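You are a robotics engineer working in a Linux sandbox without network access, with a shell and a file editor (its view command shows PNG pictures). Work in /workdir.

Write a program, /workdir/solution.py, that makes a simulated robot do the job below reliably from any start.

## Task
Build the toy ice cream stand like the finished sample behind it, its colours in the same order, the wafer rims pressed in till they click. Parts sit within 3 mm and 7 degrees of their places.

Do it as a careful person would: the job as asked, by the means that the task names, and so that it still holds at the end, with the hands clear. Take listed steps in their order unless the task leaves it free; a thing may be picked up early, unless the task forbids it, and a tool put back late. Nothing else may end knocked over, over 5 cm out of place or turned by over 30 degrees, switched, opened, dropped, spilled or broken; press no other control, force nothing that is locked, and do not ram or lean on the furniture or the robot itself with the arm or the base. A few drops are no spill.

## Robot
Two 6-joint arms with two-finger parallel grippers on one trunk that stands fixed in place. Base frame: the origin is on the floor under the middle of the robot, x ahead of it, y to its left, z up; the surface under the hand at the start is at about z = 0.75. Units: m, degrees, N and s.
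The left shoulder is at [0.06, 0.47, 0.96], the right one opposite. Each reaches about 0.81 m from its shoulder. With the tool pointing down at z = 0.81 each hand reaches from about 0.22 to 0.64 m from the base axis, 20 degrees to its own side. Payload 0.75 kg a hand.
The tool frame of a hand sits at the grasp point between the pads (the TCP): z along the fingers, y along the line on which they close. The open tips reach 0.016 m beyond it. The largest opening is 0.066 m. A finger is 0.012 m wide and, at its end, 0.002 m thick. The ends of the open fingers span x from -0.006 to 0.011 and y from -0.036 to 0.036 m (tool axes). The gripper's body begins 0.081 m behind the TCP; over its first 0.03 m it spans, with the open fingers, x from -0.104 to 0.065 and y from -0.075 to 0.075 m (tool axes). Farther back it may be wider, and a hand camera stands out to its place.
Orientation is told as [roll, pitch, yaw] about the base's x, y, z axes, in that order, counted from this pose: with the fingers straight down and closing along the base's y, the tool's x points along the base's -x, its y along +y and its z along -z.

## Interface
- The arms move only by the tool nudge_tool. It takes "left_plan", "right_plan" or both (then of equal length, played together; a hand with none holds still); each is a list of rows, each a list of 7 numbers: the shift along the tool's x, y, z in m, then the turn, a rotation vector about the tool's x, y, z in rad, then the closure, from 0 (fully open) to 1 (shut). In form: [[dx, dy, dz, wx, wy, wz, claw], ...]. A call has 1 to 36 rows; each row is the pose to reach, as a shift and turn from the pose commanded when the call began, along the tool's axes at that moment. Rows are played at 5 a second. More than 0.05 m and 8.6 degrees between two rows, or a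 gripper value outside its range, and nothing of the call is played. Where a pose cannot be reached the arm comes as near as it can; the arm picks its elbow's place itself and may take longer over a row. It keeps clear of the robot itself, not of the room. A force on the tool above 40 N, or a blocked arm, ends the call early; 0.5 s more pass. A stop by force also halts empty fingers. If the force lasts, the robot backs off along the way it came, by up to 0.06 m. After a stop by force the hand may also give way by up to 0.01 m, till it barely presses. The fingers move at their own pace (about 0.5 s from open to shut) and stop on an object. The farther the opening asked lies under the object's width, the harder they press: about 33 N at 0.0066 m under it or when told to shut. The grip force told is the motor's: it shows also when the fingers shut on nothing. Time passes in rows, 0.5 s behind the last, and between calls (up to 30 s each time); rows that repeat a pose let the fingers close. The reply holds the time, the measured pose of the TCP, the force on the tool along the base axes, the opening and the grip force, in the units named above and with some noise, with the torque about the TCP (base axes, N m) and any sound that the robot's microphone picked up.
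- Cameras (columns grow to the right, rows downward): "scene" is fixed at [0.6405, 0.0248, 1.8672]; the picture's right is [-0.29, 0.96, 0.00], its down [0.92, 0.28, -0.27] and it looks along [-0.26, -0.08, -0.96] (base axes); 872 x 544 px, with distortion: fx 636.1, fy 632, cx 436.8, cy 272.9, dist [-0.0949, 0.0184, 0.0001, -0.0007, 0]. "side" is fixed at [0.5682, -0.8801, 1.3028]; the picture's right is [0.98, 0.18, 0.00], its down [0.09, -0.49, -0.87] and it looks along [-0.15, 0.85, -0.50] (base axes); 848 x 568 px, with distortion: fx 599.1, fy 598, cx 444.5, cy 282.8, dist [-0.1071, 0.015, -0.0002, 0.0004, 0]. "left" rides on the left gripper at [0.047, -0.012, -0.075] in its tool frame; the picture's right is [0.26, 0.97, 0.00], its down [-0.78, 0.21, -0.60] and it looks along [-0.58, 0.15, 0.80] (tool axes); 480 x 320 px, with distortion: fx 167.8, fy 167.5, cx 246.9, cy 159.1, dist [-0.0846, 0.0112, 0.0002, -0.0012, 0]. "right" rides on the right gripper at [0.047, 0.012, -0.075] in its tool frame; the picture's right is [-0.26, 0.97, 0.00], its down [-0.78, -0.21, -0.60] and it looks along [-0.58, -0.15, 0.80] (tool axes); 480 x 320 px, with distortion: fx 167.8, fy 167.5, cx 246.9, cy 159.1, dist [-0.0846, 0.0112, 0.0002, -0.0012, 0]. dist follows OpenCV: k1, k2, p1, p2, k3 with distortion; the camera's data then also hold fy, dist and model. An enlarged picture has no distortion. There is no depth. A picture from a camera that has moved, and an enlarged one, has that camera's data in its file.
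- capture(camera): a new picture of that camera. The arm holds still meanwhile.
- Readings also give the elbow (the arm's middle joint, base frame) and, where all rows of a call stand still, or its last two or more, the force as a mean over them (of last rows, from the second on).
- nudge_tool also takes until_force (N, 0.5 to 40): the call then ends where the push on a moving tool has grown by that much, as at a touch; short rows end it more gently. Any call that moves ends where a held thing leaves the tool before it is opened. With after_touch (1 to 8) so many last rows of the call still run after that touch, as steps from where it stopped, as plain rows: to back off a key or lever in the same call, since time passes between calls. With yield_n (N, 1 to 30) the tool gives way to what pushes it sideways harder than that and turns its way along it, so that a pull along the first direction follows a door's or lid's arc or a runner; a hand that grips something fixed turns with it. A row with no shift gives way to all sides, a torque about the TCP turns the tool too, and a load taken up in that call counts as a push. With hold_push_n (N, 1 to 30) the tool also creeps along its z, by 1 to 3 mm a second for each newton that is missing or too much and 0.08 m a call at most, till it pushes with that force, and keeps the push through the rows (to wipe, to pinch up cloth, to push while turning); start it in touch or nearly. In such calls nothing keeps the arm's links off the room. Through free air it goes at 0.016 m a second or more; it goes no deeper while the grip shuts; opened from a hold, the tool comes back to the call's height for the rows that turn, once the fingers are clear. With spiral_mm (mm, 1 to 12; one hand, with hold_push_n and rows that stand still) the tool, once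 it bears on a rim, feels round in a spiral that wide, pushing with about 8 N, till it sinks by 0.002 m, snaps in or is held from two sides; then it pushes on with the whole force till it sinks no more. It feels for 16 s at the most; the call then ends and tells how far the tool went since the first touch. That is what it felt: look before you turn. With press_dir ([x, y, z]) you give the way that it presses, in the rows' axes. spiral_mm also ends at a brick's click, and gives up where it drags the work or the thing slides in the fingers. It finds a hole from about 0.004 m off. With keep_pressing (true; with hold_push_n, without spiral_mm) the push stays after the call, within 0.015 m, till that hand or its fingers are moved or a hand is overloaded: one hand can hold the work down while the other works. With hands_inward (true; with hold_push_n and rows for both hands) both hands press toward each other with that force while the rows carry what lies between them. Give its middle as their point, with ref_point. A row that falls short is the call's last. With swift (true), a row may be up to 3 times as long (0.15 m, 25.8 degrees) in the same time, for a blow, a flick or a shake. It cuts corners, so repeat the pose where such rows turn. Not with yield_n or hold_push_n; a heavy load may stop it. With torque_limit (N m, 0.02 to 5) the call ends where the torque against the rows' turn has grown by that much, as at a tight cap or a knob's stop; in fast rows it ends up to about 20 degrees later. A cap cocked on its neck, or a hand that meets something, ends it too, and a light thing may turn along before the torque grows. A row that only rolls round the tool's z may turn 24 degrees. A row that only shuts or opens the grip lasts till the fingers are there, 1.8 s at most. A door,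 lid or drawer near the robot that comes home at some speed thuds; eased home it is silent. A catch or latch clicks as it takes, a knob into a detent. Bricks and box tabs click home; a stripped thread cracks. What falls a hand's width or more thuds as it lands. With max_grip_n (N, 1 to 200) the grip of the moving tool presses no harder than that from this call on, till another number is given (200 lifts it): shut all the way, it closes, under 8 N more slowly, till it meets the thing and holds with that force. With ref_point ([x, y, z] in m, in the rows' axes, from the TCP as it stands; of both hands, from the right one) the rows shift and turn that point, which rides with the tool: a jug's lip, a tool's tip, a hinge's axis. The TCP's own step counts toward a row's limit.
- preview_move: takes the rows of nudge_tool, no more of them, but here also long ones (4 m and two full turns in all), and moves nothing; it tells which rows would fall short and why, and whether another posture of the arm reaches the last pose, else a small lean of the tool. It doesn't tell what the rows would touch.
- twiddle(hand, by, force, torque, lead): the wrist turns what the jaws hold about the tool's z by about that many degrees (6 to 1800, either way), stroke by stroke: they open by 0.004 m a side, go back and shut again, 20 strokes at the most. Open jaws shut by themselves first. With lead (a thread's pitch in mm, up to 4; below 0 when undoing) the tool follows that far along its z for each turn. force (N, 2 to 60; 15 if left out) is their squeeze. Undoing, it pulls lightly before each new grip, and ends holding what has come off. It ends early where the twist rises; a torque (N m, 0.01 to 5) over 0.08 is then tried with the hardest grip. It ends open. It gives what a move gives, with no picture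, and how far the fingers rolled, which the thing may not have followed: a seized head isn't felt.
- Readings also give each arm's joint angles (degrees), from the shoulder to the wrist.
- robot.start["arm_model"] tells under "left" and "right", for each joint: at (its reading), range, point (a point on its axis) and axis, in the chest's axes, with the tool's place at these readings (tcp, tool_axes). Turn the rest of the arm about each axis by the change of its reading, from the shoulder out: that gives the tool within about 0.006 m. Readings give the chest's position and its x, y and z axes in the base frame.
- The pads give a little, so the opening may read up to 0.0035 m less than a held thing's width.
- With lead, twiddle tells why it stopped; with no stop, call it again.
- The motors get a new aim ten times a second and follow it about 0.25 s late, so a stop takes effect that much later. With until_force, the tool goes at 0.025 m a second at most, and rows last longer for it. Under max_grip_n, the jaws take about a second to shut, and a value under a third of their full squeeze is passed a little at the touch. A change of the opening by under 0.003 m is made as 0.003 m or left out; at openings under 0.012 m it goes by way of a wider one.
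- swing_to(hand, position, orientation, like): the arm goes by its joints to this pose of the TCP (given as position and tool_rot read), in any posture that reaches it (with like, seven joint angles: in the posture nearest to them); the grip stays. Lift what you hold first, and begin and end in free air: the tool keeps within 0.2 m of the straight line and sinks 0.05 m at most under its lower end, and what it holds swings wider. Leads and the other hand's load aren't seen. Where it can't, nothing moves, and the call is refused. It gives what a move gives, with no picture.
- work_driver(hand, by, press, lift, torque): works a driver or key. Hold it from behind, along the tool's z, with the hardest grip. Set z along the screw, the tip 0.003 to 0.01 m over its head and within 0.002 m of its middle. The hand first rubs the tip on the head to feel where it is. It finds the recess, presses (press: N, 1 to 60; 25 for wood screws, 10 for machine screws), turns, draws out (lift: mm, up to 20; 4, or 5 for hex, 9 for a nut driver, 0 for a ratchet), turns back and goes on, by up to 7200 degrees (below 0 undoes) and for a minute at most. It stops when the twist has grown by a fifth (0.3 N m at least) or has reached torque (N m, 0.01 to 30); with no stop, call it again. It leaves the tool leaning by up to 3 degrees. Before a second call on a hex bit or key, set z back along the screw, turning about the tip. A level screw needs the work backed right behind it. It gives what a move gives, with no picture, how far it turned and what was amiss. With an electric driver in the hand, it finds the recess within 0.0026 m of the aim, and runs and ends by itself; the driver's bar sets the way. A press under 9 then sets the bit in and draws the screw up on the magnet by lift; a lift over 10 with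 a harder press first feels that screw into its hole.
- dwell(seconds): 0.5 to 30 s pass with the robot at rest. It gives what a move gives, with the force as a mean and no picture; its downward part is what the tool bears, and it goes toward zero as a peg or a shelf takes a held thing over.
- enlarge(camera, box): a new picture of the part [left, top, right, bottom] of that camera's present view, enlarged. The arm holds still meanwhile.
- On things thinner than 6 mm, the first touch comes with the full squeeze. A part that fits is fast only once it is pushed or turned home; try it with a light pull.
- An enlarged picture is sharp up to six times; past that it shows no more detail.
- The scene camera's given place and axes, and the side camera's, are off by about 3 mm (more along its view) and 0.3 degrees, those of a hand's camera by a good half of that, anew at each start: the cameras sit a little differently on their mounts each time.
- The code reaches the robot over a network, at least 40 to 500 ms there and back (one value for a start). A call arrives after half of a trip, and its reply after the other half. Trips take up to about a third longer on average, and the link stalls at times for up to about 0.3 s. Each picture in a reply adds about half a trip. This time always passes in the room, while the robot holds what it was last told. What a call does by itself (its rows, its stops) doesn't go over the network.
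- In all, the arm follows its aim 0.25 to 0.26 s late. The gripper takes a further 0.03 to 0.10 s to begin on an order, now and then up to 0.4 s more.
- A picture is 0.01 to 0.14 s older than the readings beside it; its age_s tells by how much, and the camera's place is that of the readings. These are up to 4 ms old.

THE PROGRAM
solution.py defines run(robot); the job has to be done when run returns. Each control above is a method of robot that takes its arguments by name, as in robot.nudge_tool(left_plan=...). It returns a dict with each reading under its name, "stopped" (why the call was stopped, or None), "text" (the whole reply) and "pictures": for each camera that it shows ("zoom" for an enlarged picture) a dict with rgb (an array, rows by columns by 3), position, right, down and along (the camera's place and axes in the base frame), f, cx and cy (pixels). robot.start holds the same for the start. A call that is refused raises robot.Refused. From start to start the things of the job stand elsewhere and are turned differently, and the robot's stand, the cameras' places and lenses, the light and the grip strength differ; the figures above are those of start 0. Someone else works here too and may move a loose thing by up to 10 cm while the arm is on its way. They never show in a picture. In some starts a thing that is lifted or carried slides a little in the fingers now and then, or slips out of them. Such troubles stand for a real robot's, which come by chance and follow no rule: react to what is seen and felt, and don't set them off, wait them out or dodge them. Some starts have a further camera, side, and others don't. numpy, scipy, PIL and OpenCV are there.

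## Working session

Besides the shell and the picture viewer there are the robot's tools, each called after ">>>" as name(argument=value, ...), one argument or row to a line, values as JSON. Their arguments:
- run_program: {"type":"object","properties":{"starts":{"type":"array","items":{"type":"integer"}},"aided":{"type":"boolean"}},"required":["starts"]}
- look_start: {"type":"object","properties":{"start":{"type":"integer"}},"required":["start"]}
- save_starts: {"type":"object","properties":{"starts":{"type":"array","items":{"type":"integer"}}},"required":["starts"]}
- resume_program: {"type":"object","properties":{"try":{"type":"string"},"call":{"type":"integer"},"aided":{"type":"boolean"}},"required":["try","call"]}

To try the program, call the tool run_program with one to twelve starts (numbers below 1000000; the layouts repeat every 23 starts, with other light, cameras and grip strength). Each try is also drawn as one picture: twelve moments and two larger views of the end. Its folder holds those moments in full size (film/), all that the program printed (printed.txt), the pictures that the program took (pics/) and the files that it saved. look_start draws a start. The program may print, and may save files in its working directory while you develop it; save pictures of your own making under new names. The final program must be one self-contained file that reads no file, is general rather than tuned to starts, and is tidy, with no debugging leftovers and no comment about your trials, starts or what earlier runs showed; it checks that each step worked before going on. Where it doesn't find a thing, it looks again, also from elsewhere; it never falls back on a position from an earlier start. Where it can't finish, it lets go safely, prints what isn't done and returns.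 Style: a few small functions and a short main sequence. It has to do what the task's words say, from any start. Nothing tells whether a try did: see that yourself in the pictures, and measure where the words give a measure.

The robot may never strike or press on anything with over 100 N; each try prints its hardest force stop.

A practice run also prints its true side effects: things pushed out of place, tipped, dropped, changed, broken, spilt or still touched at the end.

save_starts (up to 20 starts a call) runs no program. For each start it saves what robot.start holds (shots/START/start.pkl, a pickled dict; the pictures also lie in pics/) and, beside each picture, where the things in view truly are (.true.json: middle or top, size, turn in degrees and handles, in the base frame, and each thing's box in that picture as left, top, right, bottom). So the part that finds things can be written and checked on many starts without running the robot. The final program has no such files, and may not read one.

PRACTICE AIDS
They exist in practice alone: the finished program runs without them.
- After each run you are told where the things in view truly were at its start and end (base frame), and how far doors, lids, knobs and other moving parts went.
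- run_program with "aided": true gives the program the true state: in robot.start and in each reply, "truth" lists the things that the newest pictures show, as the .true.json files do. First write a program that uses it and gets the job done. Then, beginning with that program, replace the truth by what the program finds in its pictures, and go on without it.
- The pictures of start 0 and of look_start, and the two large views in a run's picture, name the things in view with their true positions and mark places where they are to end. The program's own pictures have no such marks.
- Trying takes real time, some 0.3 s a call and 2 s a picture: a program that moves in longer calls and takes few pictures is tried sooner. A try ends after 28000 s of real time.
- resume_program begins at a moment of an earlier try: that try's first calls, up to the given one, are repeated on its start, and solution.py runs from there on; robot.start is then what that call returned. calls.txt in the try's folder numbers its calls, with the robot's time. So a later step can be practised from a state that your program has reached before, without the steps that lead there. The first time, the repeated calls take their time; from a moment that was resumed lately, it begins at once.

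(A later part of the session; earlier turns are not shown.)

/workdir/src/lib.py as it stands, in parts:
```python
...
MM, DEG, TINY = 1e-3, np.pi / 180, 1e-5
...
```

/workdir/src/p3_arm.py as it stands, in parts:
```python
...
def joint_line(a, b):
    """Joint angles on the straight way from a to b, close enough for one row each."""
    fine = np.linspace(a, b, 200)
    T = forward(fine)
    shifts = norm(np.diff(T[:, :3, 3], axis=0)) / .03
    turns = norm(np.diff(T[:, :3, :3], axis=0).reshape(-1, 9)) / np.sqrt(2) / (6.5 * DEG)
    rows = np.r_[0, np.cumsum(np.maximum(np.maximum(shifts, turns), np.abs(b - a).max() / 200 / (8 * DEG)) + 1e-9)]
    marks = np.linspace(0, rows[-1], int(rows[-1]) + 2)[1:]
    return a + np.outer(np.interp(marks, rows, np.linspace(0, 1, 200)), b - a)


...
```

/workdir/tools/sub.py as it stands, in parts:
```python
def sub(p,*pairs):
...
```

```bash
cd /workdir && cat src/p7_world.py src/p6_planning.py
```

```text
# ---------------------------------------------------------------- the state of the work

STAGES = (('pillar', (-1, 1)), ('deck', (0,)), ('cone', (-1, 0, 1)), ('rim', (-1, 0, 1)), ('scoop', (-1, 0, 1)))
INVENTORY = ([('base', 'white'), ('deck', 'teal'), ('rack', 'wood'), ('board', 'wood')] + [('scoop', f) for f in FLAVOURS]
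             + [('pillar', 'red')] * 2 + [('cone', 'brown')] * 3 + [('rim', 'tan')] * 3)


def bearers(kind, slot):
    """The parts that this one rests on."""
    return {'pillar': [], 'deck': [('pillar', -1), ('pillar', 1)], 'cone': [('deck', 0)], 'rim': [('cone', slot)], 'scoop': [('rim', slot)]}[kind]


class World:
    """What is known: the sample, the base with the parts built on it, the loose things, and other clutter."""

    def __init__(self, robot):
        self.camera, self.arms = Camera(robot), [Arm(robot, name) for name in SIDES]
        self.sample, self.base, self.built, self.loose = [], None, {}, []
        self.flavours, self.clutter, self.view = {}, np.zeros((0, 3)), None
        self.clicked, self.presses, self.label_read = set(), {-1: 0, 0: 0, 1: 0}, False

    @property
    def stand(self):
        return [self.base, *self.built.values()] if self.base else []

    @property
    def top(self):
        """The parts of the stand that show best where it is."""
        return [t for t in self.stand if t.kind not in ('base', 'pillar')] or self.stand

    def things(self, *without):
        return [t for t in self.sample + self.stand + self.loose if t not in without]

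    def room(self, *without, extra=()):
        return Room(self.things(*without) + list(extra), self.clutter, self.sample[0].T[0, 3] + .08)

    def bodies(self):
        return [body for body in (self.sample, self.stand, *([t] for t in self.loose)) if body]

    def place(self, kind, slot):
        return Place(self.base, self.base.T @ place_of(kind, slot))

    def slots_for(self, thing):
        return [slot for slot in dict(STAGES)[thing.kind] if (thing.kind, slot) not in self.built
                and (thing.kind != 'scoop' or thing.colour == self.flavours[slot])]

    def open_places(self):
        """Stage by stage: the kind of part, and the slots that lack one and are ready for it."""
        ready = {kind: [slot for slot in slots if (kind, slot) not in self.built and all(key in self.built for key in bearers(kind, slot))]
                 for kind, slots in STAGES}
        return [(kind, slots) for kind, slots in ready.items() if slots and self.base]

    def to_press(self):
        return [slot for kind, slot in self.built if kind == 'rim' and slot not in self.clicked and self.presses[slot] < 3]

    def undone(self):
        places = [f'{kind} {slot + 2}' for kind, slots in STAGES for slot in slots if (kind, slot) not in self.built]
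        return places + [f'click of rim {slot + 2}' for slot in (-1, 0, 1) if slot not in self.clicked]

    def close_up(self, thing):
        return self.camera.zoom(self.view, thing.middle, thing.shape.radius + .03)

    def seen_from_above(self, guess, close_up, others):
        """The part as the overhead camera shows it near the guess, or None."""
        (found,), share = fitted([guess], [close_up], spread(3, 1, 2, 3), others, (12, 8, 5, 3, 2, 1.5))
        return found if share > (.35 if guess.kind in ('pillar', 'scoop') else .5) else None

    def take_on(self, thing, close_up=None):
        """Counts a loose part as part of the stand if it sits in a place that is meant for it."""
        for slot in self.slots_for(thing):
            T = self.place(thing.kind, slot).T
            placed = thing if thing.kind == 'scoop' else thing.at(T)
            if (thing.sits_at(T, 8 * MM if thing.kind == 'cone' else 4 * MM, 6 * MM if thing.kind == 'rim' else 4 * MM)
                    and self.seen_from_above(placed, close_up or self.close_up(placed), self.things(thing))):
                self.loose.remove(thing)
                self.built[thing.kind, slot] = placed
        return thing not in self.loose

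    def missing(self):
        left = list(INVENTORY)
        for thing in self.stand + self.loose + [arm.load for arm in self.arms if arm.load]:
            left.remove((thing.kind, thing.colour))
        return left

    def travel(self, arm, goal):
        for leg in clear_way(arm, goal, self.room()):
            arm.follow(leg)

    @staticmethod
    def parked(arm):
        return np.abs(arm.q - PARK * arm.mirror(arm.side)).max() < 5 * DEG

    def park(self, arm):
        if not self.parked(arm):
            self.travel(arm, PARK * arm.mirror(arm.side))

    def look_around(self):
        """Pictures of the table from both hands' cameras."""
        views = []
        for arm in self.arms:
            arm.grip(OPENING)
            for q in LOOKOUTS * arm.mirror(arm.side):
                arm.follow(joint_line(arm.q, q))
                views.append(arm.look(self.things()))
            arm.follow(joint_line(arm.q, PARK * arm.mirror(arm.side)))
        return views

    def find_missing(self, view, more_views=()):
        for kind, colour in self.missing():
            kinds = [k for k, c in dict.fromkeys(self.missing()) if c == colour]
            thing = search(view, kinds, colour, self.things(), more_views)
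            if thing and thing.kind == 'base':
                self.base = thing.at(thing.T @ pose(rz(np.pi * (thing.T[:3, 0] @ self.sample[0].T[:3, 0] < 0))))
            elif thing:
                self.loose.append(thing)

    def begin(self):
        """Finds everything, calibrates the cameras and arms on it, and reads the sample's colours."""
        for arm in self.arms:
            arm.follow(joint_line(arm.q, PARK * arm.mirror(arm.side)))
        view = self.camera.look([])
        self.sample, _ = find_body(view, sample_things(pose(rz(-90 * DEG), (.72, 0, TABLE))), [], 20)
        self.find_missing(view)
        zooms = [self.camera.zoom(view, np.array([x, y, TABLE]), .2) for x in (.33, .62) for y in (-.3, .3)]
        views = self.look_around()
        for arm in self.arms:
            first_errors(arm, [v for v in views if v.camera is arm], self.things())
        adjust([self.camera, *self.arms], views + zooms, self.bodies())
        self.read_flavours(views + zooms)
        self.loose = [t for t in self.loose if t.kind != 'cone' and tilt_of(t.T) < 10 * DEG]
        self.view = self.camera.look(self.things())
        self.find_all(views)

    def read_flavours(self, views):
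        scoops, votes = [t for t in self.sample if t.kind == 'scoop'], np.zeros((3, 3))
        for view, (i, scoop) in itertools.product(views, enumerate(scoops)):
            pixel = view.project(scoop.middle)
            if view.shows(pixel) and not hidden(scoop.middle[None], view.eye, self.things(scoop))[0]:
                votes[i] += [view.lookup(view.share(flavour), pixel) for flavour in FLAVOURS]
        order = max(itertools.permutations(range(3)), key=lambda order: votes[range(3), order].sum())
        for slot, scoop, i in zip((-1, 0, 1), scoops, order):
            self.flavours[slot] = scoop.colour = FLAVOURS[i]

    def still_there(self, body):
        """Whether the overhead view shows these things where they are believed to be, as far as it shows them."""
        if not self.view.shows(self.view.project(body[0].middle), 15):
            return True
        moved, share = fitted(body, [self.view], spread(2, .1, .01, 2), self.things(*body), (2, 1.5))
        return share > (.7 if body[0].kind == 'deck' else .4) and apart(body[0].T, moved[0].T)[0] < 3 * MM

    def colour_shows(self, thing, view):
        """How much of the part's outline the view shows filled with its colour, as far as other things leave it free."""
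        points = apply(thing.T, thing.shape.skin)
        points = points[view.shows(view.project(points)) & ~hidden(points, view.eye, [thing], -1 * MM)]
        points = points[~hidden(points, view.eye, self.things(thing), 2 * MM)]
        pixels = view.project(points + .15 * (thing.middle - points))
        return view.lookup(view.share(*kindred(thing.colour)), pixels).mean() if len(points) > 15 else 1.0

    def check_built(self):
        """Forgets parts of the stand that are no longer in their places."""
        view = self.camera.zoom(self.view, self.base.middle + .06 * UP, .15)
        for key, thing in reversed(list(self.built.items())):
            if not any(key in bearers(*other) for other in self.built) and self.colour_shows(thing, view) < .3:
                print(f'A {thing.kind} has left its place.')
                del self.built[key]
                if thing.kind == 'rim':
                    self.clicked.discard(key[1])

    def find_stand(self):
        found, share = find_body(self.view, self.top, self.things(*self.stand), 45)
        if share > .35:
            move_along(self.stand, found[0].T @ inv(self.top[0].T))

    def survey(self, afresh=False):
        """Checks with the overhead camera that all is where it was, and finds what is not, or all loose parts afresh."""
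        for arm in self.arms:
            self.park(arm)
        self.view = self.camera.look(self.things())
        self.loose = [t for t in self.loose if self.still_there([t]) and not (afresh and t.kind in GRIPS)]
        if self.base and not self.still_there(self.stand):
            self.find_stand()
        if self.built:
            self.check_built()
        self.find_in_place()
        self.find_all(self.look_around() if any(kind in GRIPS or kind == 'base' for kind, _ in self.missing()) else [])

    def find_in_place(self):
        """Looks for missing parts where they belong."""
        for kind, slots in self.open_places():
            for slot in slots:
                guess = Thing(kind, self.place(kind, slot).T, self.flavours[slot] if kind == 'scoop' else None)
                if (kind, guess.colour) in self.missing() and (found := self.seen_from_above(guess, self.close_up(guess), self.things())):
                    self.loose.append(found)

    def find_all(self, more_views):
        self.find_missing(self.view, more_views)
        for view in more_views:
            self.find_missing(view)
        self.find_clutter()

    def find_clutter(self):
        """Points on whatever else lies on the table."""
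        grid = np.stack(np.meshgrid(np.arange(.2, .8, .008), np.arange(-.75, .75, .008), [TABLE + .025]), -1).reshape(-1, 3)
        foreign = self.view.share('toy', 'yellow') > .7
        for thing in self.things():
            foreign &= cv2.dilate(self.view.paint(thing.shape.solids, thing.T), np.ones((9, 9))) == 0
        pixels = self.view.project(grid)
        found = grid[self.view.shows(pixels) & (self.view.lookup(cv2.erode(foreign.astype(np.uint8), np.ones((3, 3))), pixels) > 0)]
        self.clutter = np.vstack([found + UP * z for z in (-.015, 0, .02)])

    def finished(self, before=None):
        """The parts of the stand in the places that they will have, or those of them that come before this kind."""
        stages = itertools.takewhile(lambda stage: stage[0] != before, STAGES)
        return [Thing(kind, self.place(kind, slot).T, 'any') for kind, slots in stages for slot in slots]

    def free_spots(self, thing, attitude, count=60):
        """Places on the table where the part can be put down in this attitude, with one heading or another."""
        turns = [R for R in rz(np.arange(0, 360, 40) * DEG) @ attitude if np.ptp(thing.shape.corners @ R[0]) < .19]
        spots = np.stack(np.meshgrid(np.arange(.29, .63, .04), self.sample[0].T[1, 3] + np.arange(-.4, .41, .05)), -1).reshape(-1, 2)
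        poses = np.array([resting(thing.kind, R, spot) for spot in spots for R in turns])
        free = self.room(thing, extra=self.finished()).clearance(thing.shape.solids, poses)
        poses = poses[free >= np.clip(np.sort(free)[-30], .005, .024)]
        return [Place(None, T) for T in CHANCE.permutation(poses)[:count]]

    def stations(self, thing):
        """Free places where a part can be put down on its way: in its holder or on the table.  One that lies
        oddly may also be put down as it is, or so far turned that it settles the usual way."""
        kind, tilt, usual = thing.kind, tilt_of(thing.T) / DEG, LYING[thing.kind][0][0]
        places = [Place(holder, T) for holder in self.loose for T in seats(holder, kind)]
        places = [p for p in places if all(norm(t.middle - thing.at(p.T).middle) > .05 for t in self.things(p.support))]
        spots, halfway = self.free_spots(thing, rx(usual * DEG)), np.clip(tilt, *SETTLES.get(kind, (0, 0)))
        if abs(halfway - usual) > 8:
            turn_over = rx((halfway - usual) * DEG) @ rz(30 * DEG * (kind == 'rim'))
            places += [Place(None, resting(kind, p.T[:3, :3] @ turn_over, thing.at(p.T).middle, TABLE + 6 * MM), p) for p in spots]
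        if kind == 'scoop' and tilt > 125:
            places += self.free_spots(thing, rx(SCOOP_ON_SIDE * DEG))
        if kind == 'deck' and tilt > 90:
            return [Place(None, p.T @ DECK_ON_END, p) for p in spots] + spots + self.free_spots(thing, rx(np.pi), 30)
        return places + spots + (self.free_spots(thing, thing.T[:3, :3], 30) if abs(tilt - halfway) > 8 else [])


# ---------------------------------------------------------------- planning

# How each part is usually held.  The grip's offset along the part's x, its height, its heading and its skew; how far
# the fingertips reach past the contact, best first (mm and degrees); a cost.
GRIPS = {
    'pillar': [(0, 48, 0, 0, (9,), 0), (0, 48, 30, 0, (9, 5), 4)],
    'deck': [(x, 5, 0, 0, (3.5, 2, .5, -1, -2.5), abs(x) / 10) for x in (0, -34, 34, -68, 68, -92, 92)],
    'cone': [(0, 69, 0, 0, (10,), 0), (0, 69, 30, 0, (10,), 2.5), (0, 45, 0, 0, (7,), 4), (0, 45, 30, 0, (7,), 6), (0, 25, 30, 0, (5,), 8)],
    'rim': [(0, 12.7, 0, 0, (8, 5, 2), 0), (0, 12.7, 0, 0, (-1, -3), 5)],
    'scoop': [(0, 26, 0, 0, (7,), 0)],
}
# How it can be held at a pinch: the least and the most of the same five figures.
PINCHES = {
    'pillar': [(0, 15, -30, 0, 3), (0, 58, 30, 0, 9)],
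    'deck': [(-104, 5, -8, 0, -2.5), (104, 5, 8, 0, 3.5)],
    'cone': [(0, 16, -30, -22, 2), (0, 69, 30, 22, 10)],
    'rim': [(0, 12.7, -30, -6, 1), (0, 12.7, 30, 6, 8)],
    'scoop': [(0, 25, -8, -45, 2), (0, 30, 8, 45, 8)],
}
LIKE_SIDES = {'pillar': 6, 'deck': 2, 'cone': 6, 'rim': 6, 'scoop': 24}
LIFT = {'pillar': .035, 'deck': .035, 'cone': .066, 'rim': .03, 'scoop': .035}
PAD_X, OFF_TABLE, BACK_OFF, FAR = 2.5 * MM, 1.2 * MM, .055, .03
PLATFORM_X, PLATFORM_Z = .188, .843   # the robot's own platform, with the margin that it keeps to that
MOVE_COST, TIP_COST = 8, 4
SETTLES = {'cone': (40, 105), 'rim': (0, 83)}   # from these tilts a part that is let go settles as such parts lie
SCOOP_ON_SIDE = 114
DECK_ON_END = twist(np.array([0, 0, 0, 0, 80 * DEG, 0]), np.array([122 * MM, 0, 0]))


def sides_of(kind):
    """The turns about its own axis that leave a part as it is."""
    return pose(rz(np.arange(LIKE_SIDES[kind]) * 2 * np.pi / LIKE_SIDES[kind]))


def grip_pose(offset, height, heading, skew, bite, lean):
    """The tool's pose in the frame of the part."""
    R = rz(heading * DEG) @ rx(skew * DEG) @ ry(lean * DEG) @ DOWN
    contact = np.stack(np.broadcast_arrays(offset, 0, height), -1) * MM
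    return pose(R, contact) @ pose(p=np.multiply.outer(bite * MM - TIP, UP) - [PAD_X, 0, 0])


class Grip:
    """A way to hold a part: the tool's pose G in its frame, its width there, the opening (mm) to come with,
    and the force to hold it with: a cone's taper would shoot it out of a hard grip."""

    def __init__(self, kind, figures, cost, usual=True):
        self.figures, self.G, self.cost, self.usual = figures, grip_pose(*figures), cost, usual
        self.force = 15 if kind == 'cone' else 200
        points = apply(inv(self.G), SHAPES[kind].points) - [PAD_X, 0, TIP]
        beside = np.maximum(np.abs(points[:, 0]) - 6 * MM + .2 * points[:, 2], points[:, 2])
        held, near = (points[beside <= max(beside.min(), margin)] for margin in (0, 3 * MM))
        self.G, self.width = self.G @ shift(y=(held[:, 1].min() + held[:, 1].max()) / 2), np.ptp(held[:, 1])
        self.opening = min(int(max(self.width / MM + 9.5, np.ptp(near[:, 1]) / MM + 7)), 65)
        skin, on_pads = apply(inv(self.G), SHAPES[kind].skin), held[held[:, 2] > -20 * MM, 1]
        self.fits = (len(on_pads) > 0 and np.ptp(on_pads) > max(self.width - 1 * MM, 10 * MM)
                     and min(solid.distance(skin).min() for solid in hand_shape(self.opening)) > 2 * MM)


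@functools.cache
def grips_of(kind):
    grips = [Grip(kind, (*where, bite, lean), cost + .25 * (bites[0] - bite))
             for *where, bites, cost in GRIPS[kind] for bite in bites for lean in range(-170, 181, 10)]
    return [grip for grip in grips if grip.fits]


class Place:
    """A pose for a part, on the table or on a support that may still be moved; rest is the place that it settles into."""

    def __init__(self, support, T, rest=None):
        self.support, self.offset, self.rest = support, inv(support.T) @ T if support else T, rest or self

    @property
    def T(self):
        return self.support.T @ self.offset if self.support else self.offset


class Room:
    """What a hand has to keep clear of."""

    def __init__(self, things, clutter=np.zeros((0, 3)), wall=np.inf):
        self.things, self.wall = things, wall
        edge = np.linspace((PLATFORM_X, -.62, PLATFORM_Z), (PLATFORM_X, .62, PLATFORM_Z), 200)
        self.points = np.vstack([apply(t.T, t.shape.skin) for t in things] + [clutter, edge])

    def off_furniture(self, points):
        x, z = points[..., 0], points[..., 2]
        return np.minimum(np.minimum(z - TABLE, self.wall - x), np.maximum(x - PLATFORM_X, z - PLATFORM_Z)).min(-1)

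    def clearance(self, solids, poses):
        """How near the solids come to any of the things at each of these poses, up to FAR."""
        if len(poses) > 12:
            return np.concatenate([self.clearance(solids, poses[i:i + 12]) for i in range(0, len(poses), 12)])
        corners = apply(poses, np.vstack([s.corners for s in solids]))
        low, high = corners.min((0, 1)) - FAR, corners.max((0, 1)) + FAR
        points = apply(inv(poses), self.points[((self.points > low) & (self.points < high)).all(1)])
        least = np.full(len(poses), FAR)
        for solid in solids:
            i, j = np.nonzero(np.square(points - solid.middle).sum(2) < (solid.radius + FAR) ** 2)
            np.minimum.at(least, i, solid.distance(points[i, j]))
        for thing in self.things:
            i, j = np.nonzero(np.square(corners - thing.middle).sum(2) < (thing.shape.radius + FAR) ** 2)
            if len(i):
                np.minimum.at(least, i, thing.shape.distance(apply(inv(thing.T), corners[i, j])))
        return least

    def off_forearm(self, arm, q):
        elbow, wrist, _ = links(q)
        along = arm.shoulder + np.linspace(elbow, wrist, 7).reshape(-1, 3)
        return cdist(along, self.points[self.points[:, 2] > along[:, 2].min() - .08]).min(initial=1) - .045


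def way_in(T, lift):
    """Tool poses on the two ways to and from T: along the fingers and from straight above."""
    T = T[..., None, :, :]
    return np.concatenate([T @ pose(p=np.outer([0, .2, .5, 1], -UP * BACK_OFF)), above(T, np.array([.25, .55, 1]) * lift)], -3)


def effort(arm, T, kind, openings, room):
    """How awkward each of the tool poses T is for the arm; infinite where it is out of the question."""
    cost, lean, openings = np.full(len(T), np.inf), np.pi - tilt_of(T), np.broadcast_to(openings, len(T))
    for opening in set(openings):
        i = np.flatnonzero((openings == opening) & (lean < 72 * DEG))
        q = arm.joints(way_in(T[i], LIFT[kind])[:, [0, 3, 6]])
        floor = room.off_furniture(apply(T[i], hand_corners(opening)))
        fine = in_range(q).all(1) & (np.ptp(q, axis=1).max(1) < 50 * DEG) & (floor > OFF_TABLE)
        strains = [lean[i] / 40, (q[:, :, 1].max(1) - 64 * DEG) / 3, (50 * DEG - q[:, :, 2].min(1)) / 14, (30 * DEG - q[:, :, 4].min(1)) / 14]
        cost[i] = np.where(fine, np.square(np.maximum(strains, 0) / DEG).sum(0) + (lean[i] / (55 * DEG)) ** 6, np.inf)
    return cost


def crowding(arm, T, kind, opening, room):
    """The cost of coming near other things on the way to and from the tool pose T."""
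    free = min(room.clearance(hand_shape(opening), way_in(T, LIFT[kind])).min(), room.off_forearm(arm, arm.joints(T)))
    return 16 * MM / (max(free, 0) + 1 * MM) + 3 * max(0, 1 - free / MM) if free > -3 * MM else np.inf


def cheapest(arm, tools, kind, openings, room):
    """The least cost of these tool poses, and which of them has it."""
    cost, best, openings = effort(arm, tools, kind, openings, room), (np.inf, None), np.broadcast_to(openings, len(tools))
    for i in np.argsort(cost):
        if cost[i] < best[0]:
            best = min(best, (cost[i] + crowding(arm, tools[i], kind, openings[i], room), i), key=lambda pair: pair[0])
    return best


def tools_at(poses, kind, grips):
    """The tool's pose for each pose of a part, each grip and each side; and the opening for each."""
    tools = np.array(poses)[:, None, None] @ sides_of(kind) @ np.array([grip.G for grip in grips])[:, None]
    return tools, np.broadcast_to([[grip.opening] for grip in grips], tools.shape[:3]).ravel()


def easiest_pick(arms, thing, room):
    tools, openings = tools_at([thing.T], thing.kind, grips_of(thing.kind))
    return min(cheapest(arm, tools.reshape(-1, 4, 4), thing.kind, openings, room)[0] for arm in arms)


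def improvised(arm, thing, room):
    """Grips for a part that lies too awkwardly for the usual ones: many are drawn, and the best are varied."""
    def reachable(draws, sides):
        return itertools.compress(zip(draws, sides), effort(arm, sides @ grip_pose(*draws.T), kind, 30, room) < np.inf)

    kind, best = thing.kind, []
    low, high = np.c_[PINCHES[kind], [-180, 180]]
    batches = ((CHANCE.uniform(low, high, (30000, 6)), CHANCE.choice(thing.T @ sides_of(kind), 30000)) for _ in range(20))
    trials = itertools.chain.from_iterable(itertools.starmap(reachable, batches))
    for scatter in (.1, .06, .04, .02, 0):
        for figures, side in itertools.islice(trials, 150 if best else 500):
            skew, bite = figures[3:5]
            grip = Grip(kind, figures, 6 + (skew / 12) ** 2 + .4 * (high[4] - bite), usual=False)
            if grip.fits:
                best.append((grip.cost + cheapest(arm, side[None] @ grip.G, kind, grip.opening, room)[0], grip, side))
        best = sorted((trial for trial in best if trial[0] < np.inf), key=lambda trial: trial[0])[:8]
        if not best:
            break
        draws, sides = np.array([grip.figures for _, grip, _ in best] * 200), np.array([side for *_, side in best] * 200)
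        trials = reachable(np.clip(draws + scatter * CHANCE.normal(size=draws.shape) * np.minimum(high - low, 100), low, high), sides)
    return [grip for _, grip, _ in best]


def route(arms, thing, goals, stations, room, doubt, direct=True, more_grips=()):
    """The cheapest way to get a part to one of the goals, by way of stations if need be or if it may not go direct.

    Returns its cost and its first move: the part, the arm, its grip, its pose at the part, and the place to take it to."""
    kind, grips, places = thing.kind, [*grips_of(thing.kind), *more_grips], [Place(None, thing.T), *goals, *stations]
    tools, openings = tools_at([place.T for place in places], kind, grips)
    cost = np.stack([effort(arm, tools.reshape(-1, 4, 4), kind, openings, room).reshape(tools.shape[:3]) for arm in arms], 1)
    cost[0] += doubt * CHANCE.random(cost.shape[1:]) * 2
    cost[[place.support is not None for place in places], :, len(grips_of(kind)):] = np.inf
    tops = np.array([apply(place.T, thing.shape.corners)[:, 2].max() for place in places])
    cost += np.where(tools[..., 2, 3] < tops[:, None, None] - .065, np.inf, 0)[:, None]
    rests = np.array([places.index(place.rest) for place in places])
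    per_move, least, checked = np.tile([MOVE_COST + g.cost for g in grips], len(arms)), cost.min(3), set()
    while True:
        C = least.reshape(len(places), -1)
        to_go, plans = np.r_[np.inf, np.zeros(len(goals)), np.full(len(stations), np.inf)], []
        for first in (False, False, True):
            onward = C + to_go[:, None]
            if first and not direct:
                onward[:1 + len(goals)] = np.inf
            whole = C + onward.min(0) + per_move
            plans.append((whole.argmin(1), onward.argmin(0)))
            to_go[1:] = (np.minimum(to_go, whole.min(1))[rests] + TIP_COST * (rests != range(len(rests))))[1:]
        if whole[0].min() == np.inf:
            return np.inf, None
        at, stops = 0, []
        for best_grip, best_place in reversed(plans):
            if not 0 < at <= len(goals):
                a, g = divmod(best_grip[at], len(grips))
                to = best_place[best_grip[at]]
                stops += [(place, a, g, cost[place, a, g].argmin()) for place in (at, to)]
                at = rests[to]
        unchecked = set(stops) - checked
        if not unchecked:
            (_, a, g, side), (to, *_) = stops[:2]
            return whole[0].min(), (thing, arms[a], grips[g], tools[0, g, side], places[to])
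        for place, a, g, side in unchecked:
            cost[place, a, g, side] += crowding(arms[a], tools[place, g, side], kind, grips[g].opening, room)
            least[place, a, g] = cost[place, a, g].min()
        checked |= unchecked


def best_release(arm, places, room):
    """The best of the places for the part as it sits in the fingers, turned to its best side, or None.
    If need be, a place on the table is raised a little."""
    for rise in (0, 4 * MM, 9 * MM, 20 * MM)[:1 if places[0].support else None]:
        turned = [Place(place.support, above(place.T, rise) @ side) for place in places for side in sides_of(arm.load.kind)]
        _, best = cheapest(arm, np.array([place.T for place in turned]) @ inv(arm.load.T), arm.load.kind, arm.hold.opening, room)
        if best is not None:
            return turned[best]
    return None


def clear_way(arm, goal, room):
    """The legs of a way by the joints to goal, raised as far as it takes to keep clear of things."""
    def margin(path):
        T = arm.tool_at(path)
        movers = [(hand_shape(round(arm.gap / MM)), T)] + ([(arm.load.shape.solids, T @ arm.load.T)] if arm.load else [])
        return np.min([np.minimum(room.clearance(solids, poses), room.off_furniture(apply(poses, np.vstack([s.corners for s in solids]))))
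                       for solids, poses in movers], 0)

    ends, best = margin(np.array([arm.q, goal])), (-np.inf, None)
    for first, last in sorted(itertools.product((0, 5, 11, 20, 32), repeat=2), key=sum):
        stops = [arm.q, arm.q - np.eye(6)[1] * first * DEG, goal - np.eye(6)[1] * last * DEG, goal]
        legs = [joint_line(a, b) for a, b in zip(stops, stops[1:]) if np.abs(a - b).max() > TINY]
        path = np.vstack([np.linspace(a, b, 3)[1:] for a, b in itertools.pairwise(np.vstack([arm.q, *legs]))] or [goal])
        tips = arm.tool_at(path)[:, :3, 3]
        wanted = np.min([np.full(len(path), .025), *(end - 2 * MM + .3 * norm(tips - arm.tool_at(q)[:3, 3])
                                                     for end, q in zip(ends, (arm.q, goal)))], 0)
        short = min((margin(path) - wanted).min(), room.off_forearm(arm, path), 0)
        best = max(best, (short - .03 * MM * (first + last), legs), key=lambda way: way[0])
        if short == 0:
            break
    return best[1]
```

```bash
cd /workdir && python - <<'E'
import sys; sys.path.insert(0,'tools')
from sub import sub
sub('src/p3_arm.py',("np.sqrt(2) / (6.5 * DEG)","np.sqrt(2) / (5.5 * DEG)"))
E
python tools/build.py x dev/hooks.py; cat src/p4_finding.py src/p5_calibration.py
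```

```text
# ---------------------------------------------------------------- finding things

class Camera:
    """The overhead camera.  errors holds what its given pose is off by."""

    SPREAD = np.r_[.003, .003, .006, [.3 * DEG] * 3]

    def __init__(self, robot):
        self.robot, self.errors, self.table = robot, np.zeros(6), None
        self.mount = View(robot.start['pictures']['scene']).T

    def camera_at(self, _, errors):
        return self.mount @ twist(errors)

    def view(self, picture):
        view = View(picture, self)
        view.T = self.camera_at(None, self.errors)
        return view

    def look(self, things):
        return self.view(self.robot.capture(camera='scene')['pictures']['scene']).lit(things)

    def zoom(self, whole, point, radius):
        """An enlarged view of what lies this near to the point, or of as much of it as shows."""
        size = whole.size
        half = np.clip(radius * whole.scale(point) / size[1], 1 / 12, .45) * size
        middle = np.clip(whole.project(point), half, size - half)
        box = np.round(np.r_[middle - half, middle + half]).astype(int).tolist()
        return self.view(self.robot.enlarge(camera='scene', box=box)['pictures']['zoom'])


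def resting(kind, R, spot, floor=TABLE):
    """The pose of a part that is turned by R, with its middle over the spot, on the floor."""
    shape = SHAPES[kind]
    return pose(R, np.r_[spot[:2] - (R @ shape.middle)[:2], floor - (shape.corners @ R[2]).min()])


# How a thing may lie: its tilt, its turns about its own axis, the step and end of its headings, how likely it is.
FLATS = ('base', 'deck', 'rack', 'board', 'plinth')
LYING = {
    **dict.fromkeys(FLATS, [(0, [0], 3, 180, 1)]),
    'deck': [(0, [0], 3, 180, 1), (40, [0], 5, 360, .8), (80, [0], 5, 360, .8)],
    'pillar': [(0, [0], 10, 60, 1), (90, [0], 10, 360, .95)],
    'cone': [(71.7, [0], 10, 360, 1), (180, [0], 10, 60, .95), (0, [0], 10, 60, .85),
             (50, [0, 30], 20, 360, .95), (90, [0, 30], 20, 360, .9)],
    'rim': [(0, [0], 6, 60, 1), (180, [0], 6, 60, .85), (90, [0], 15, 360, .85)],
    'scoop': [(0, [0], 5, 33, 1), (38, [0, 11, 22], 15, 360, .85), (108, [0, 11, 22], 15, 360, .75),
              (135, [0, 11, 22], 30, 360, .7), (165, [0, 11, 22], 45, 360, .7)],
}


def open_to_view(view, known):
    """The mask of the pixels that show the work table and no known thing."""
    top = box(140, 800, -700, 720, 750, 751)
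    mask = view.paint([top, box(620, 800, -300, 400, 750, 960)], np.eye(4)) & (1 - view.blind)
    for thing in known:
        if thing.kind not in FLATS:
            mask &= 1 - view.paint(thing.shape.solids, thing.T)
    return mask


def unexplained(view, colour, known):
    """How much each pixel shows of this colour, apart from the known things that have it too."""
    key = colour, *(thing.T.tobytes() for thing in known)
    if key in view.memory:
        return view.memory[key]
    mask = open_to_view(view, known)
    for thing in known:
        if set(kindred(thing.colour)) & set(kindred(colour)) or thing.kind == 'plinth':
            mask &= 1 - cv2.dilate(view.paint(thing.shape.solids, thing.T), np.ones((5, 5)))
    return view.memory.setdefault(key, view.share(*kindred(colour)) * mask)


def slide(view, guesses, known, cells=36):
    """Slides each guess (a list of things) to where its colours fit the view best; best guess first."""
    first = guesses[0]
    middle = np.mean([t.middle for t in first], 0)
    radius = max(norm(t.middle - middle) + t.shape.radius for t in first)
    factor = min(1, cells / radius / view.scale(middle))
    canvas = view.around(view.project(middle), factor, [int(2.6 * cells) | 1] * 2)
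    against = view.share(*BACKGROUND) * (1 - view.blind)
    evidence = {c: cv2.resize(unexplained(view, c, known) - against, None, fx=factor, fy=factor, interpolation=cv2.INTER_AREA)
                for c in {t.colour for t in first}}
    found = []
    for things in guesses:
        covered, score = canvas.blind.copy(), 0
        for thing in sorted(things, key=lambda t: -t.middle[2] - .02 * (t.kind == 'cone')):
            mask = canvas.paint(thing.shape.solids, thing.T) & (1 - covered)
            covered |= mask
            score = score + cv2.filter2D(evidence[thing.colour], -1, mask.astype(np.float32), borderType=cv2.BORDER_CONSTANT)
        _, best, _, pixel = cv2.minMaxLoc(score)
        to = view.ground((np.array(pixel) + .5) / factor - .5, middle[2])[0]
        found.append((best, [t.at(shift(*(to - middle)) @ t.T) for t in things]))
    return [things for _, things in sorted(found, key=lambda f: -f[0])]


def spread(sideways, upward, tilt, heading):
    """How far a pose may be off, in mm and degrees."""
    return np.array([sideways, sideways, upward, tilt, tilt, heading]) * MM_AND_DEG


def fitted(things, views, how_far, others, reaches=(8, 6, 4, 3, 2, 1.5), axes=np.eye(3)):
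    """The things laid on their edges in the views, and the share of their border that was found."""
    motion, share = align(things, views, pose(axes, things[0].middle), how_far, others, reaches)
    return [t.at(motion @ t.T) for t in things], share


def tracked(things, views, near, far, others, axes=np.eye(3)):
    """The things fitted near where they were, unless the first view's camera shows them much better farther off.
    Also returned: the share of their border that this view shows in place, and whether they are far off."""
    found, _ = fitted(things, views, near, others, (4, 3, 2, 1.5), axes)
    hits, total = border_found(found, views[0], others)
    if hits < .8 * total:
        jump = rough_align(things, views[0], pose(axes, things[0].middle), far, others)
        views = [view for view in views if view.camera is views[0].camera]
        again, _ = fitted([t.at(jump @ t.T) for t in things], views, (near + far) / 2, others, (4, 3, 2, 1.5), axes)
        more, of = border_found(again, views[0], others)
        if more > 1.25 * hits + 3:
            return again, more / of, True
    return found, hits / total, False


def overlap(thing, view, known):
    """How well the thing covers the patch of its colour, from 0 to 1."""
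    own, mask = unexplained(view, thing.colour, known), view.paint(thing.shape.solids, thing.T)
    for hole in thing.shape.holes * (thing.kind == 'deck'):
        cv2.fillConvexPoly(mask, np.round(view.project(apply(thing.T, hole))).astype(np.int32), 0)
    near = cv2.dilate(mask, np.ones((int(.016 * view.scale(thing.middle)) | 1,) * 2))
    return (own * mask).sum() / ((own * near).sum() + (view.share(*BACKGROUND) * (1 - view.blind) * mask).sum() + 1)


def holes_seen(thing, view):
    """The share of the edges of its holes that the view shows in place."""
    line = Outline(thing, view)
    offsets, clear = line.measure(view, 2)
    x, y, _ = np.abs(apply(inv(thing.T), line.points)).T
    inner = (x < 95 * MM) & (y < 22 * MM)
    return ((clear > .1) & (np.abs(offsets) < 1.5) & inner).sum() / max(inner.sum(), 15)


def grounded(thing, eye, known):
    """The thing, moved along the line of sight till it lies on the table, on a known flat thing or in a holder."""
    def at_level(z):
        return thing.at(pose(p=(thing.middle - eye) * (z - lowest) / (thing.middle - eye)[2]) @ thing.T)

    lowest = apply(thing.T, thing.shape.corners)[:, 2].min()
    for floor in sorted(known, key=lambda t: -t.middle[2]):
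        for seat in seats(floor, thing.kind):
            if at_level(seat[2, 3]).sits_at(seat, 9 * MM, 3 * MM):
                return at_level(seat[2, 3])
        top = apply(floor.T, floor.shape.corners)[:, 2].max()
        under = np.r_[at_level(top).middle[:2], top - 2 * MM]
        if floor.kind in FLATS and thing.kind in GRIPS and floor.shape.distance(apply(inv(floor.T), under)) < 0:
            return at_level(top)
    return at_level(TABLE)


def propped(thing, views, others):
    """The part at another height and tilt if the views show it much better so: it may lie on or lean against something."""
    sight, own = views[0].eye - thing.middle, apply(thing.T, thing.shape.corners)[:, 2].min()
    views = sorted((v for v in views if v.shows(v.project(thing.middle))), key=lambda v: -v.scale(thing.middle))[:6] or views
    found = edges_found(thing, views, others)
    guesses = [thing.at(shift(*sight * (z - own) / sight[2]) @ thing.T) for z in TABLE + np.arange(0, .11, .015) if found < .85]
    trials = [fitted([guess], views, spread(5, 10, 15, 6), others)[0][0] for guess in guesses]
    return max([thing, *trials], key=lambda trial: found + .1 if trial is thing else edges_found(trial, views, others))


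def identify(view, kinds, colour, spot, known, more_views=()):
    """The thing of one of these kinds that fits best near the spot, and how well it does.
    More views help to tell how a part lies."""
    trials = []
    for kind in kinds:
        for tilt, rolls, step, end, odds in LYING[kind]:
            guesses = [[Thing(kind, resting(kind, rz(heading * DEG) @ rx(tilt * DEG) @ rz(roll * DEG), spot), colour)]
                       for roll in rolls for heading in range(0, end, step)]
            how_far = spread(6, 10, 12, 10) if kind == 'cone' else spread(4, 1.5, .05 if not tilt else 8 if kind == 'scoop' else 2, 10)
            guesses = [guess for guess, in slide(view, guesses, known)[:3 if kind in ('cone', 'scoop') else 1]]
            raised = [grounded(guess, view.eye, known) for guess in guesses]
            for guess in guesses + [high for high, low in zip(raised, guesses) if high.T[2, 3] > low.T[2, 3] + .02]:
                (thing,), share = fitted([guess], [view], how_far, known)
                share = (share + holes_seen(thing, view)) / 2 if kind == 'deck' else share
                score = odds * share * overlap(thing, view, known)
                trials.append((max(score, holes_seen(thing, view)) if kind == 'rack' else score, thing, how_far))
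    trials.sort(key=lambda trial: -trial[0])
    (score, best, _), views = trials[0], [view, *more_views]
    if more_views and best.kind == 'cone':
        again = [fitted([thing], views, how_far, known, (5, 4, 3, 2, 1.5)) for _, thing, how_far in trials[:8]]
        best = max(again, key=lambda trial: trial[1])[0][0]
    elif more_views and best.kind in GRIPS:
        again = [fitted([grounded(thing, view.eye, known)], views, how_far, known, (5, 3, 2, 1.5))[0][0] for _, thing, how_far in trials]
        best = max(again, key=lambda thing: edges_found(thing, views, known))
    best = best if best.kind == 'cone' else grounded(best, view.eye, known)
    if more_views and best.kind in GRIPS and score > .3:
        best = propped(best, views, known)
    over = best.at(best.T @ pose(rx(np.pi), 10 * MM * UP))   # the deck's holes are narrower on its underside
    return over if best.kind == 'deck' and holes_seen(over, view) > holes_seen(best, view) + .2 else best, score


def search(view, kinds, colour, known, more_views=()):
    """One more thing of this colour in the view, or None."""
    radius = SHAPES[kinds[0]].radius
    patches = unexplained(view, colour, known).copy()
    for _ in range(4):
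        blur = max(1, .45 * radius * view.scale(view.ground(view.centre, TABLE)[0]))
        _, strength, _, pixel = cv2.minMaxLoc(cv2.GaussianBlur(patches, (0, 0), blur))
        if strength < .06:
            break
        spot = view.ground(np.array(pixel, float), TABLE + .02)[0]
        thing, score = identify(view.camera.zoom(view, spot, radius * 1.25 + .03), kinds, colour, spot, known, more_views)
        if score > .3:
            return thing
        cv2.circle(patches, pixel, int(2 * blur), 0, -1)
    return None


def find_body(view, things, known, swing):
    """Finds things that stand together: where they are given, or anywhere, turned by up to swing degrees."""
    def refined(things):
        things, _ = fitted(things, [view], spread(8, .1, .01, 3), known, (4, 3, 2))
        middle = np.mean([t.middle for t in things], 0)
        return fitted(things, [view.camera.zoom(view, middle, .2)], spread(3, .1, .01, 1), known, (4, 3, 2, 1.5))

    moved = things
    for headings in (np.linspace(-swing, swing, swing // 5 + 1), range(-8, 9, 2)):
        turns = twist(np.outer(headings, spread(0, 0, 0, 1)), moved[0].middle)
        moved = slide(view, [[t.at(motion @ t.T) for t in moved] for motion in turns], known)[0]
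    return max(refined(things), refined(moved), key=lambda found: found[1])


# ---------------------------------------------------------------- calibration

PARK = np.array([30, -28, 116, 0, 92, 0]) * DEG
LOOKOUTS = np.array([(-21, -5, 122, 0, 63, 0), (-10, 6, 116, -42, 53, -150), (-55, 34, 72, 20, 43, -120),
                     (-64, 4, 117, 35, 61, -60), (-32, 26, 80, 0, 93, -22), (-39, 25, 86, -6, 35, 0),
                     (-60, 28, 76, 0, 77, 90), (-27, 4, 121, 16, 20, 129)]) * DEG


def first_errors(arm, views, things):
    """The arm's errors roughly, from where each of its pictures seems to have been taken."""
    seen = []
    for view in views:
        view.T = arm.camera_at(view.q, arm.errors)
        sure = sum(share > .6 for _, _, share in seen) >= 3
        frame, how_far = pose(p=apply(view.T, -.03 * UP)), spread(4, 4, 1, 1) if sure else spread(10, 10, 3.5, 3.5)
        motion, share = align(things, [view], frame, how_far, start=rough_align(things, view, frame, how_far))
        seen.append((view.q, inv(motion) @ view.T, share))

        def misses(errors):
            off = [untwist(inv(T) @ arm.camera_at(q, errors)) * share ** 2 for q, T, share in seen]
            return np.r_[(off / spread(2, 2, .4, .4)).ravel(), errors / arm.SPREAD]

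        arm.errors = least_squares(misses, arm.errors, x_scale=arm.SPREAD, loss='soft_l1').x


def leeway(thing):
    """How far a thing may be from where the overhead camera saw it."""
    flat = tilt_of(thing.T) < 3 * DEG and thing.T[2, 3] < TABLE + 3 * MM
    return spread(4, .1, .02, 5) if flat else spread(4, 4, 5, 5)


def adjust(cameras, views, bodies, reaches=(3, 2, 1.5, 1.5)):
    """Fits the errors of all cameras and the poses of all bodies (lists of things) to the views at once."""
    spreads = [camera.SPREAD for camera in cameras] + [leeway(body[0]) for body in bodies]
    columns = np.split(np.arange(sum(map(len, spreads))), np.cumsum(list(map(len, spreads)))[:-1])
    x = np.concatenate([camera.errors for camera in cameras] + [np.zeros(6)] * len(bodies))
    things = sum(bodies, [])
    for reach in reaches:
        rows = []
        for view in views:
            camera = view.camera
            view.T = camera.camera_at(view.q, camera.errors)
            jolts = view.T @ inv([camera.camera_at(view.q, camera.errors + d) for d in np.eye(len(camera.SPREAD)) * TINY])
            for body, own in zip(bodies, columns[len(cameras):]):
                motions = np.concatenate([jolts, twist(np.eye(6) * TINY, body[0].middle)])
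                part = np.vstack([edge_rows(thing, view, things, reach, motions) for thing in body])
                rows.append(np.zeros((len(part), len(x) + 4)))
                rows[-1][:, np.r_[columns[cameras.index(camera)], own, -4:0]] = part
        step, _ = best_step(np.vstack(rows), reach, np.concatenate(spreads), x)
        x += step
        for camera, own in zip(cameras, columns):
            camera.errors = x[own]
        for body, own in zip(bodies, columns[len(cameras):]):
            move_along(body, twist(step[own], body[0].middle))
    for view in views:
        view.T = view.camera.camera_at(view.q, view.camera.errors)
```

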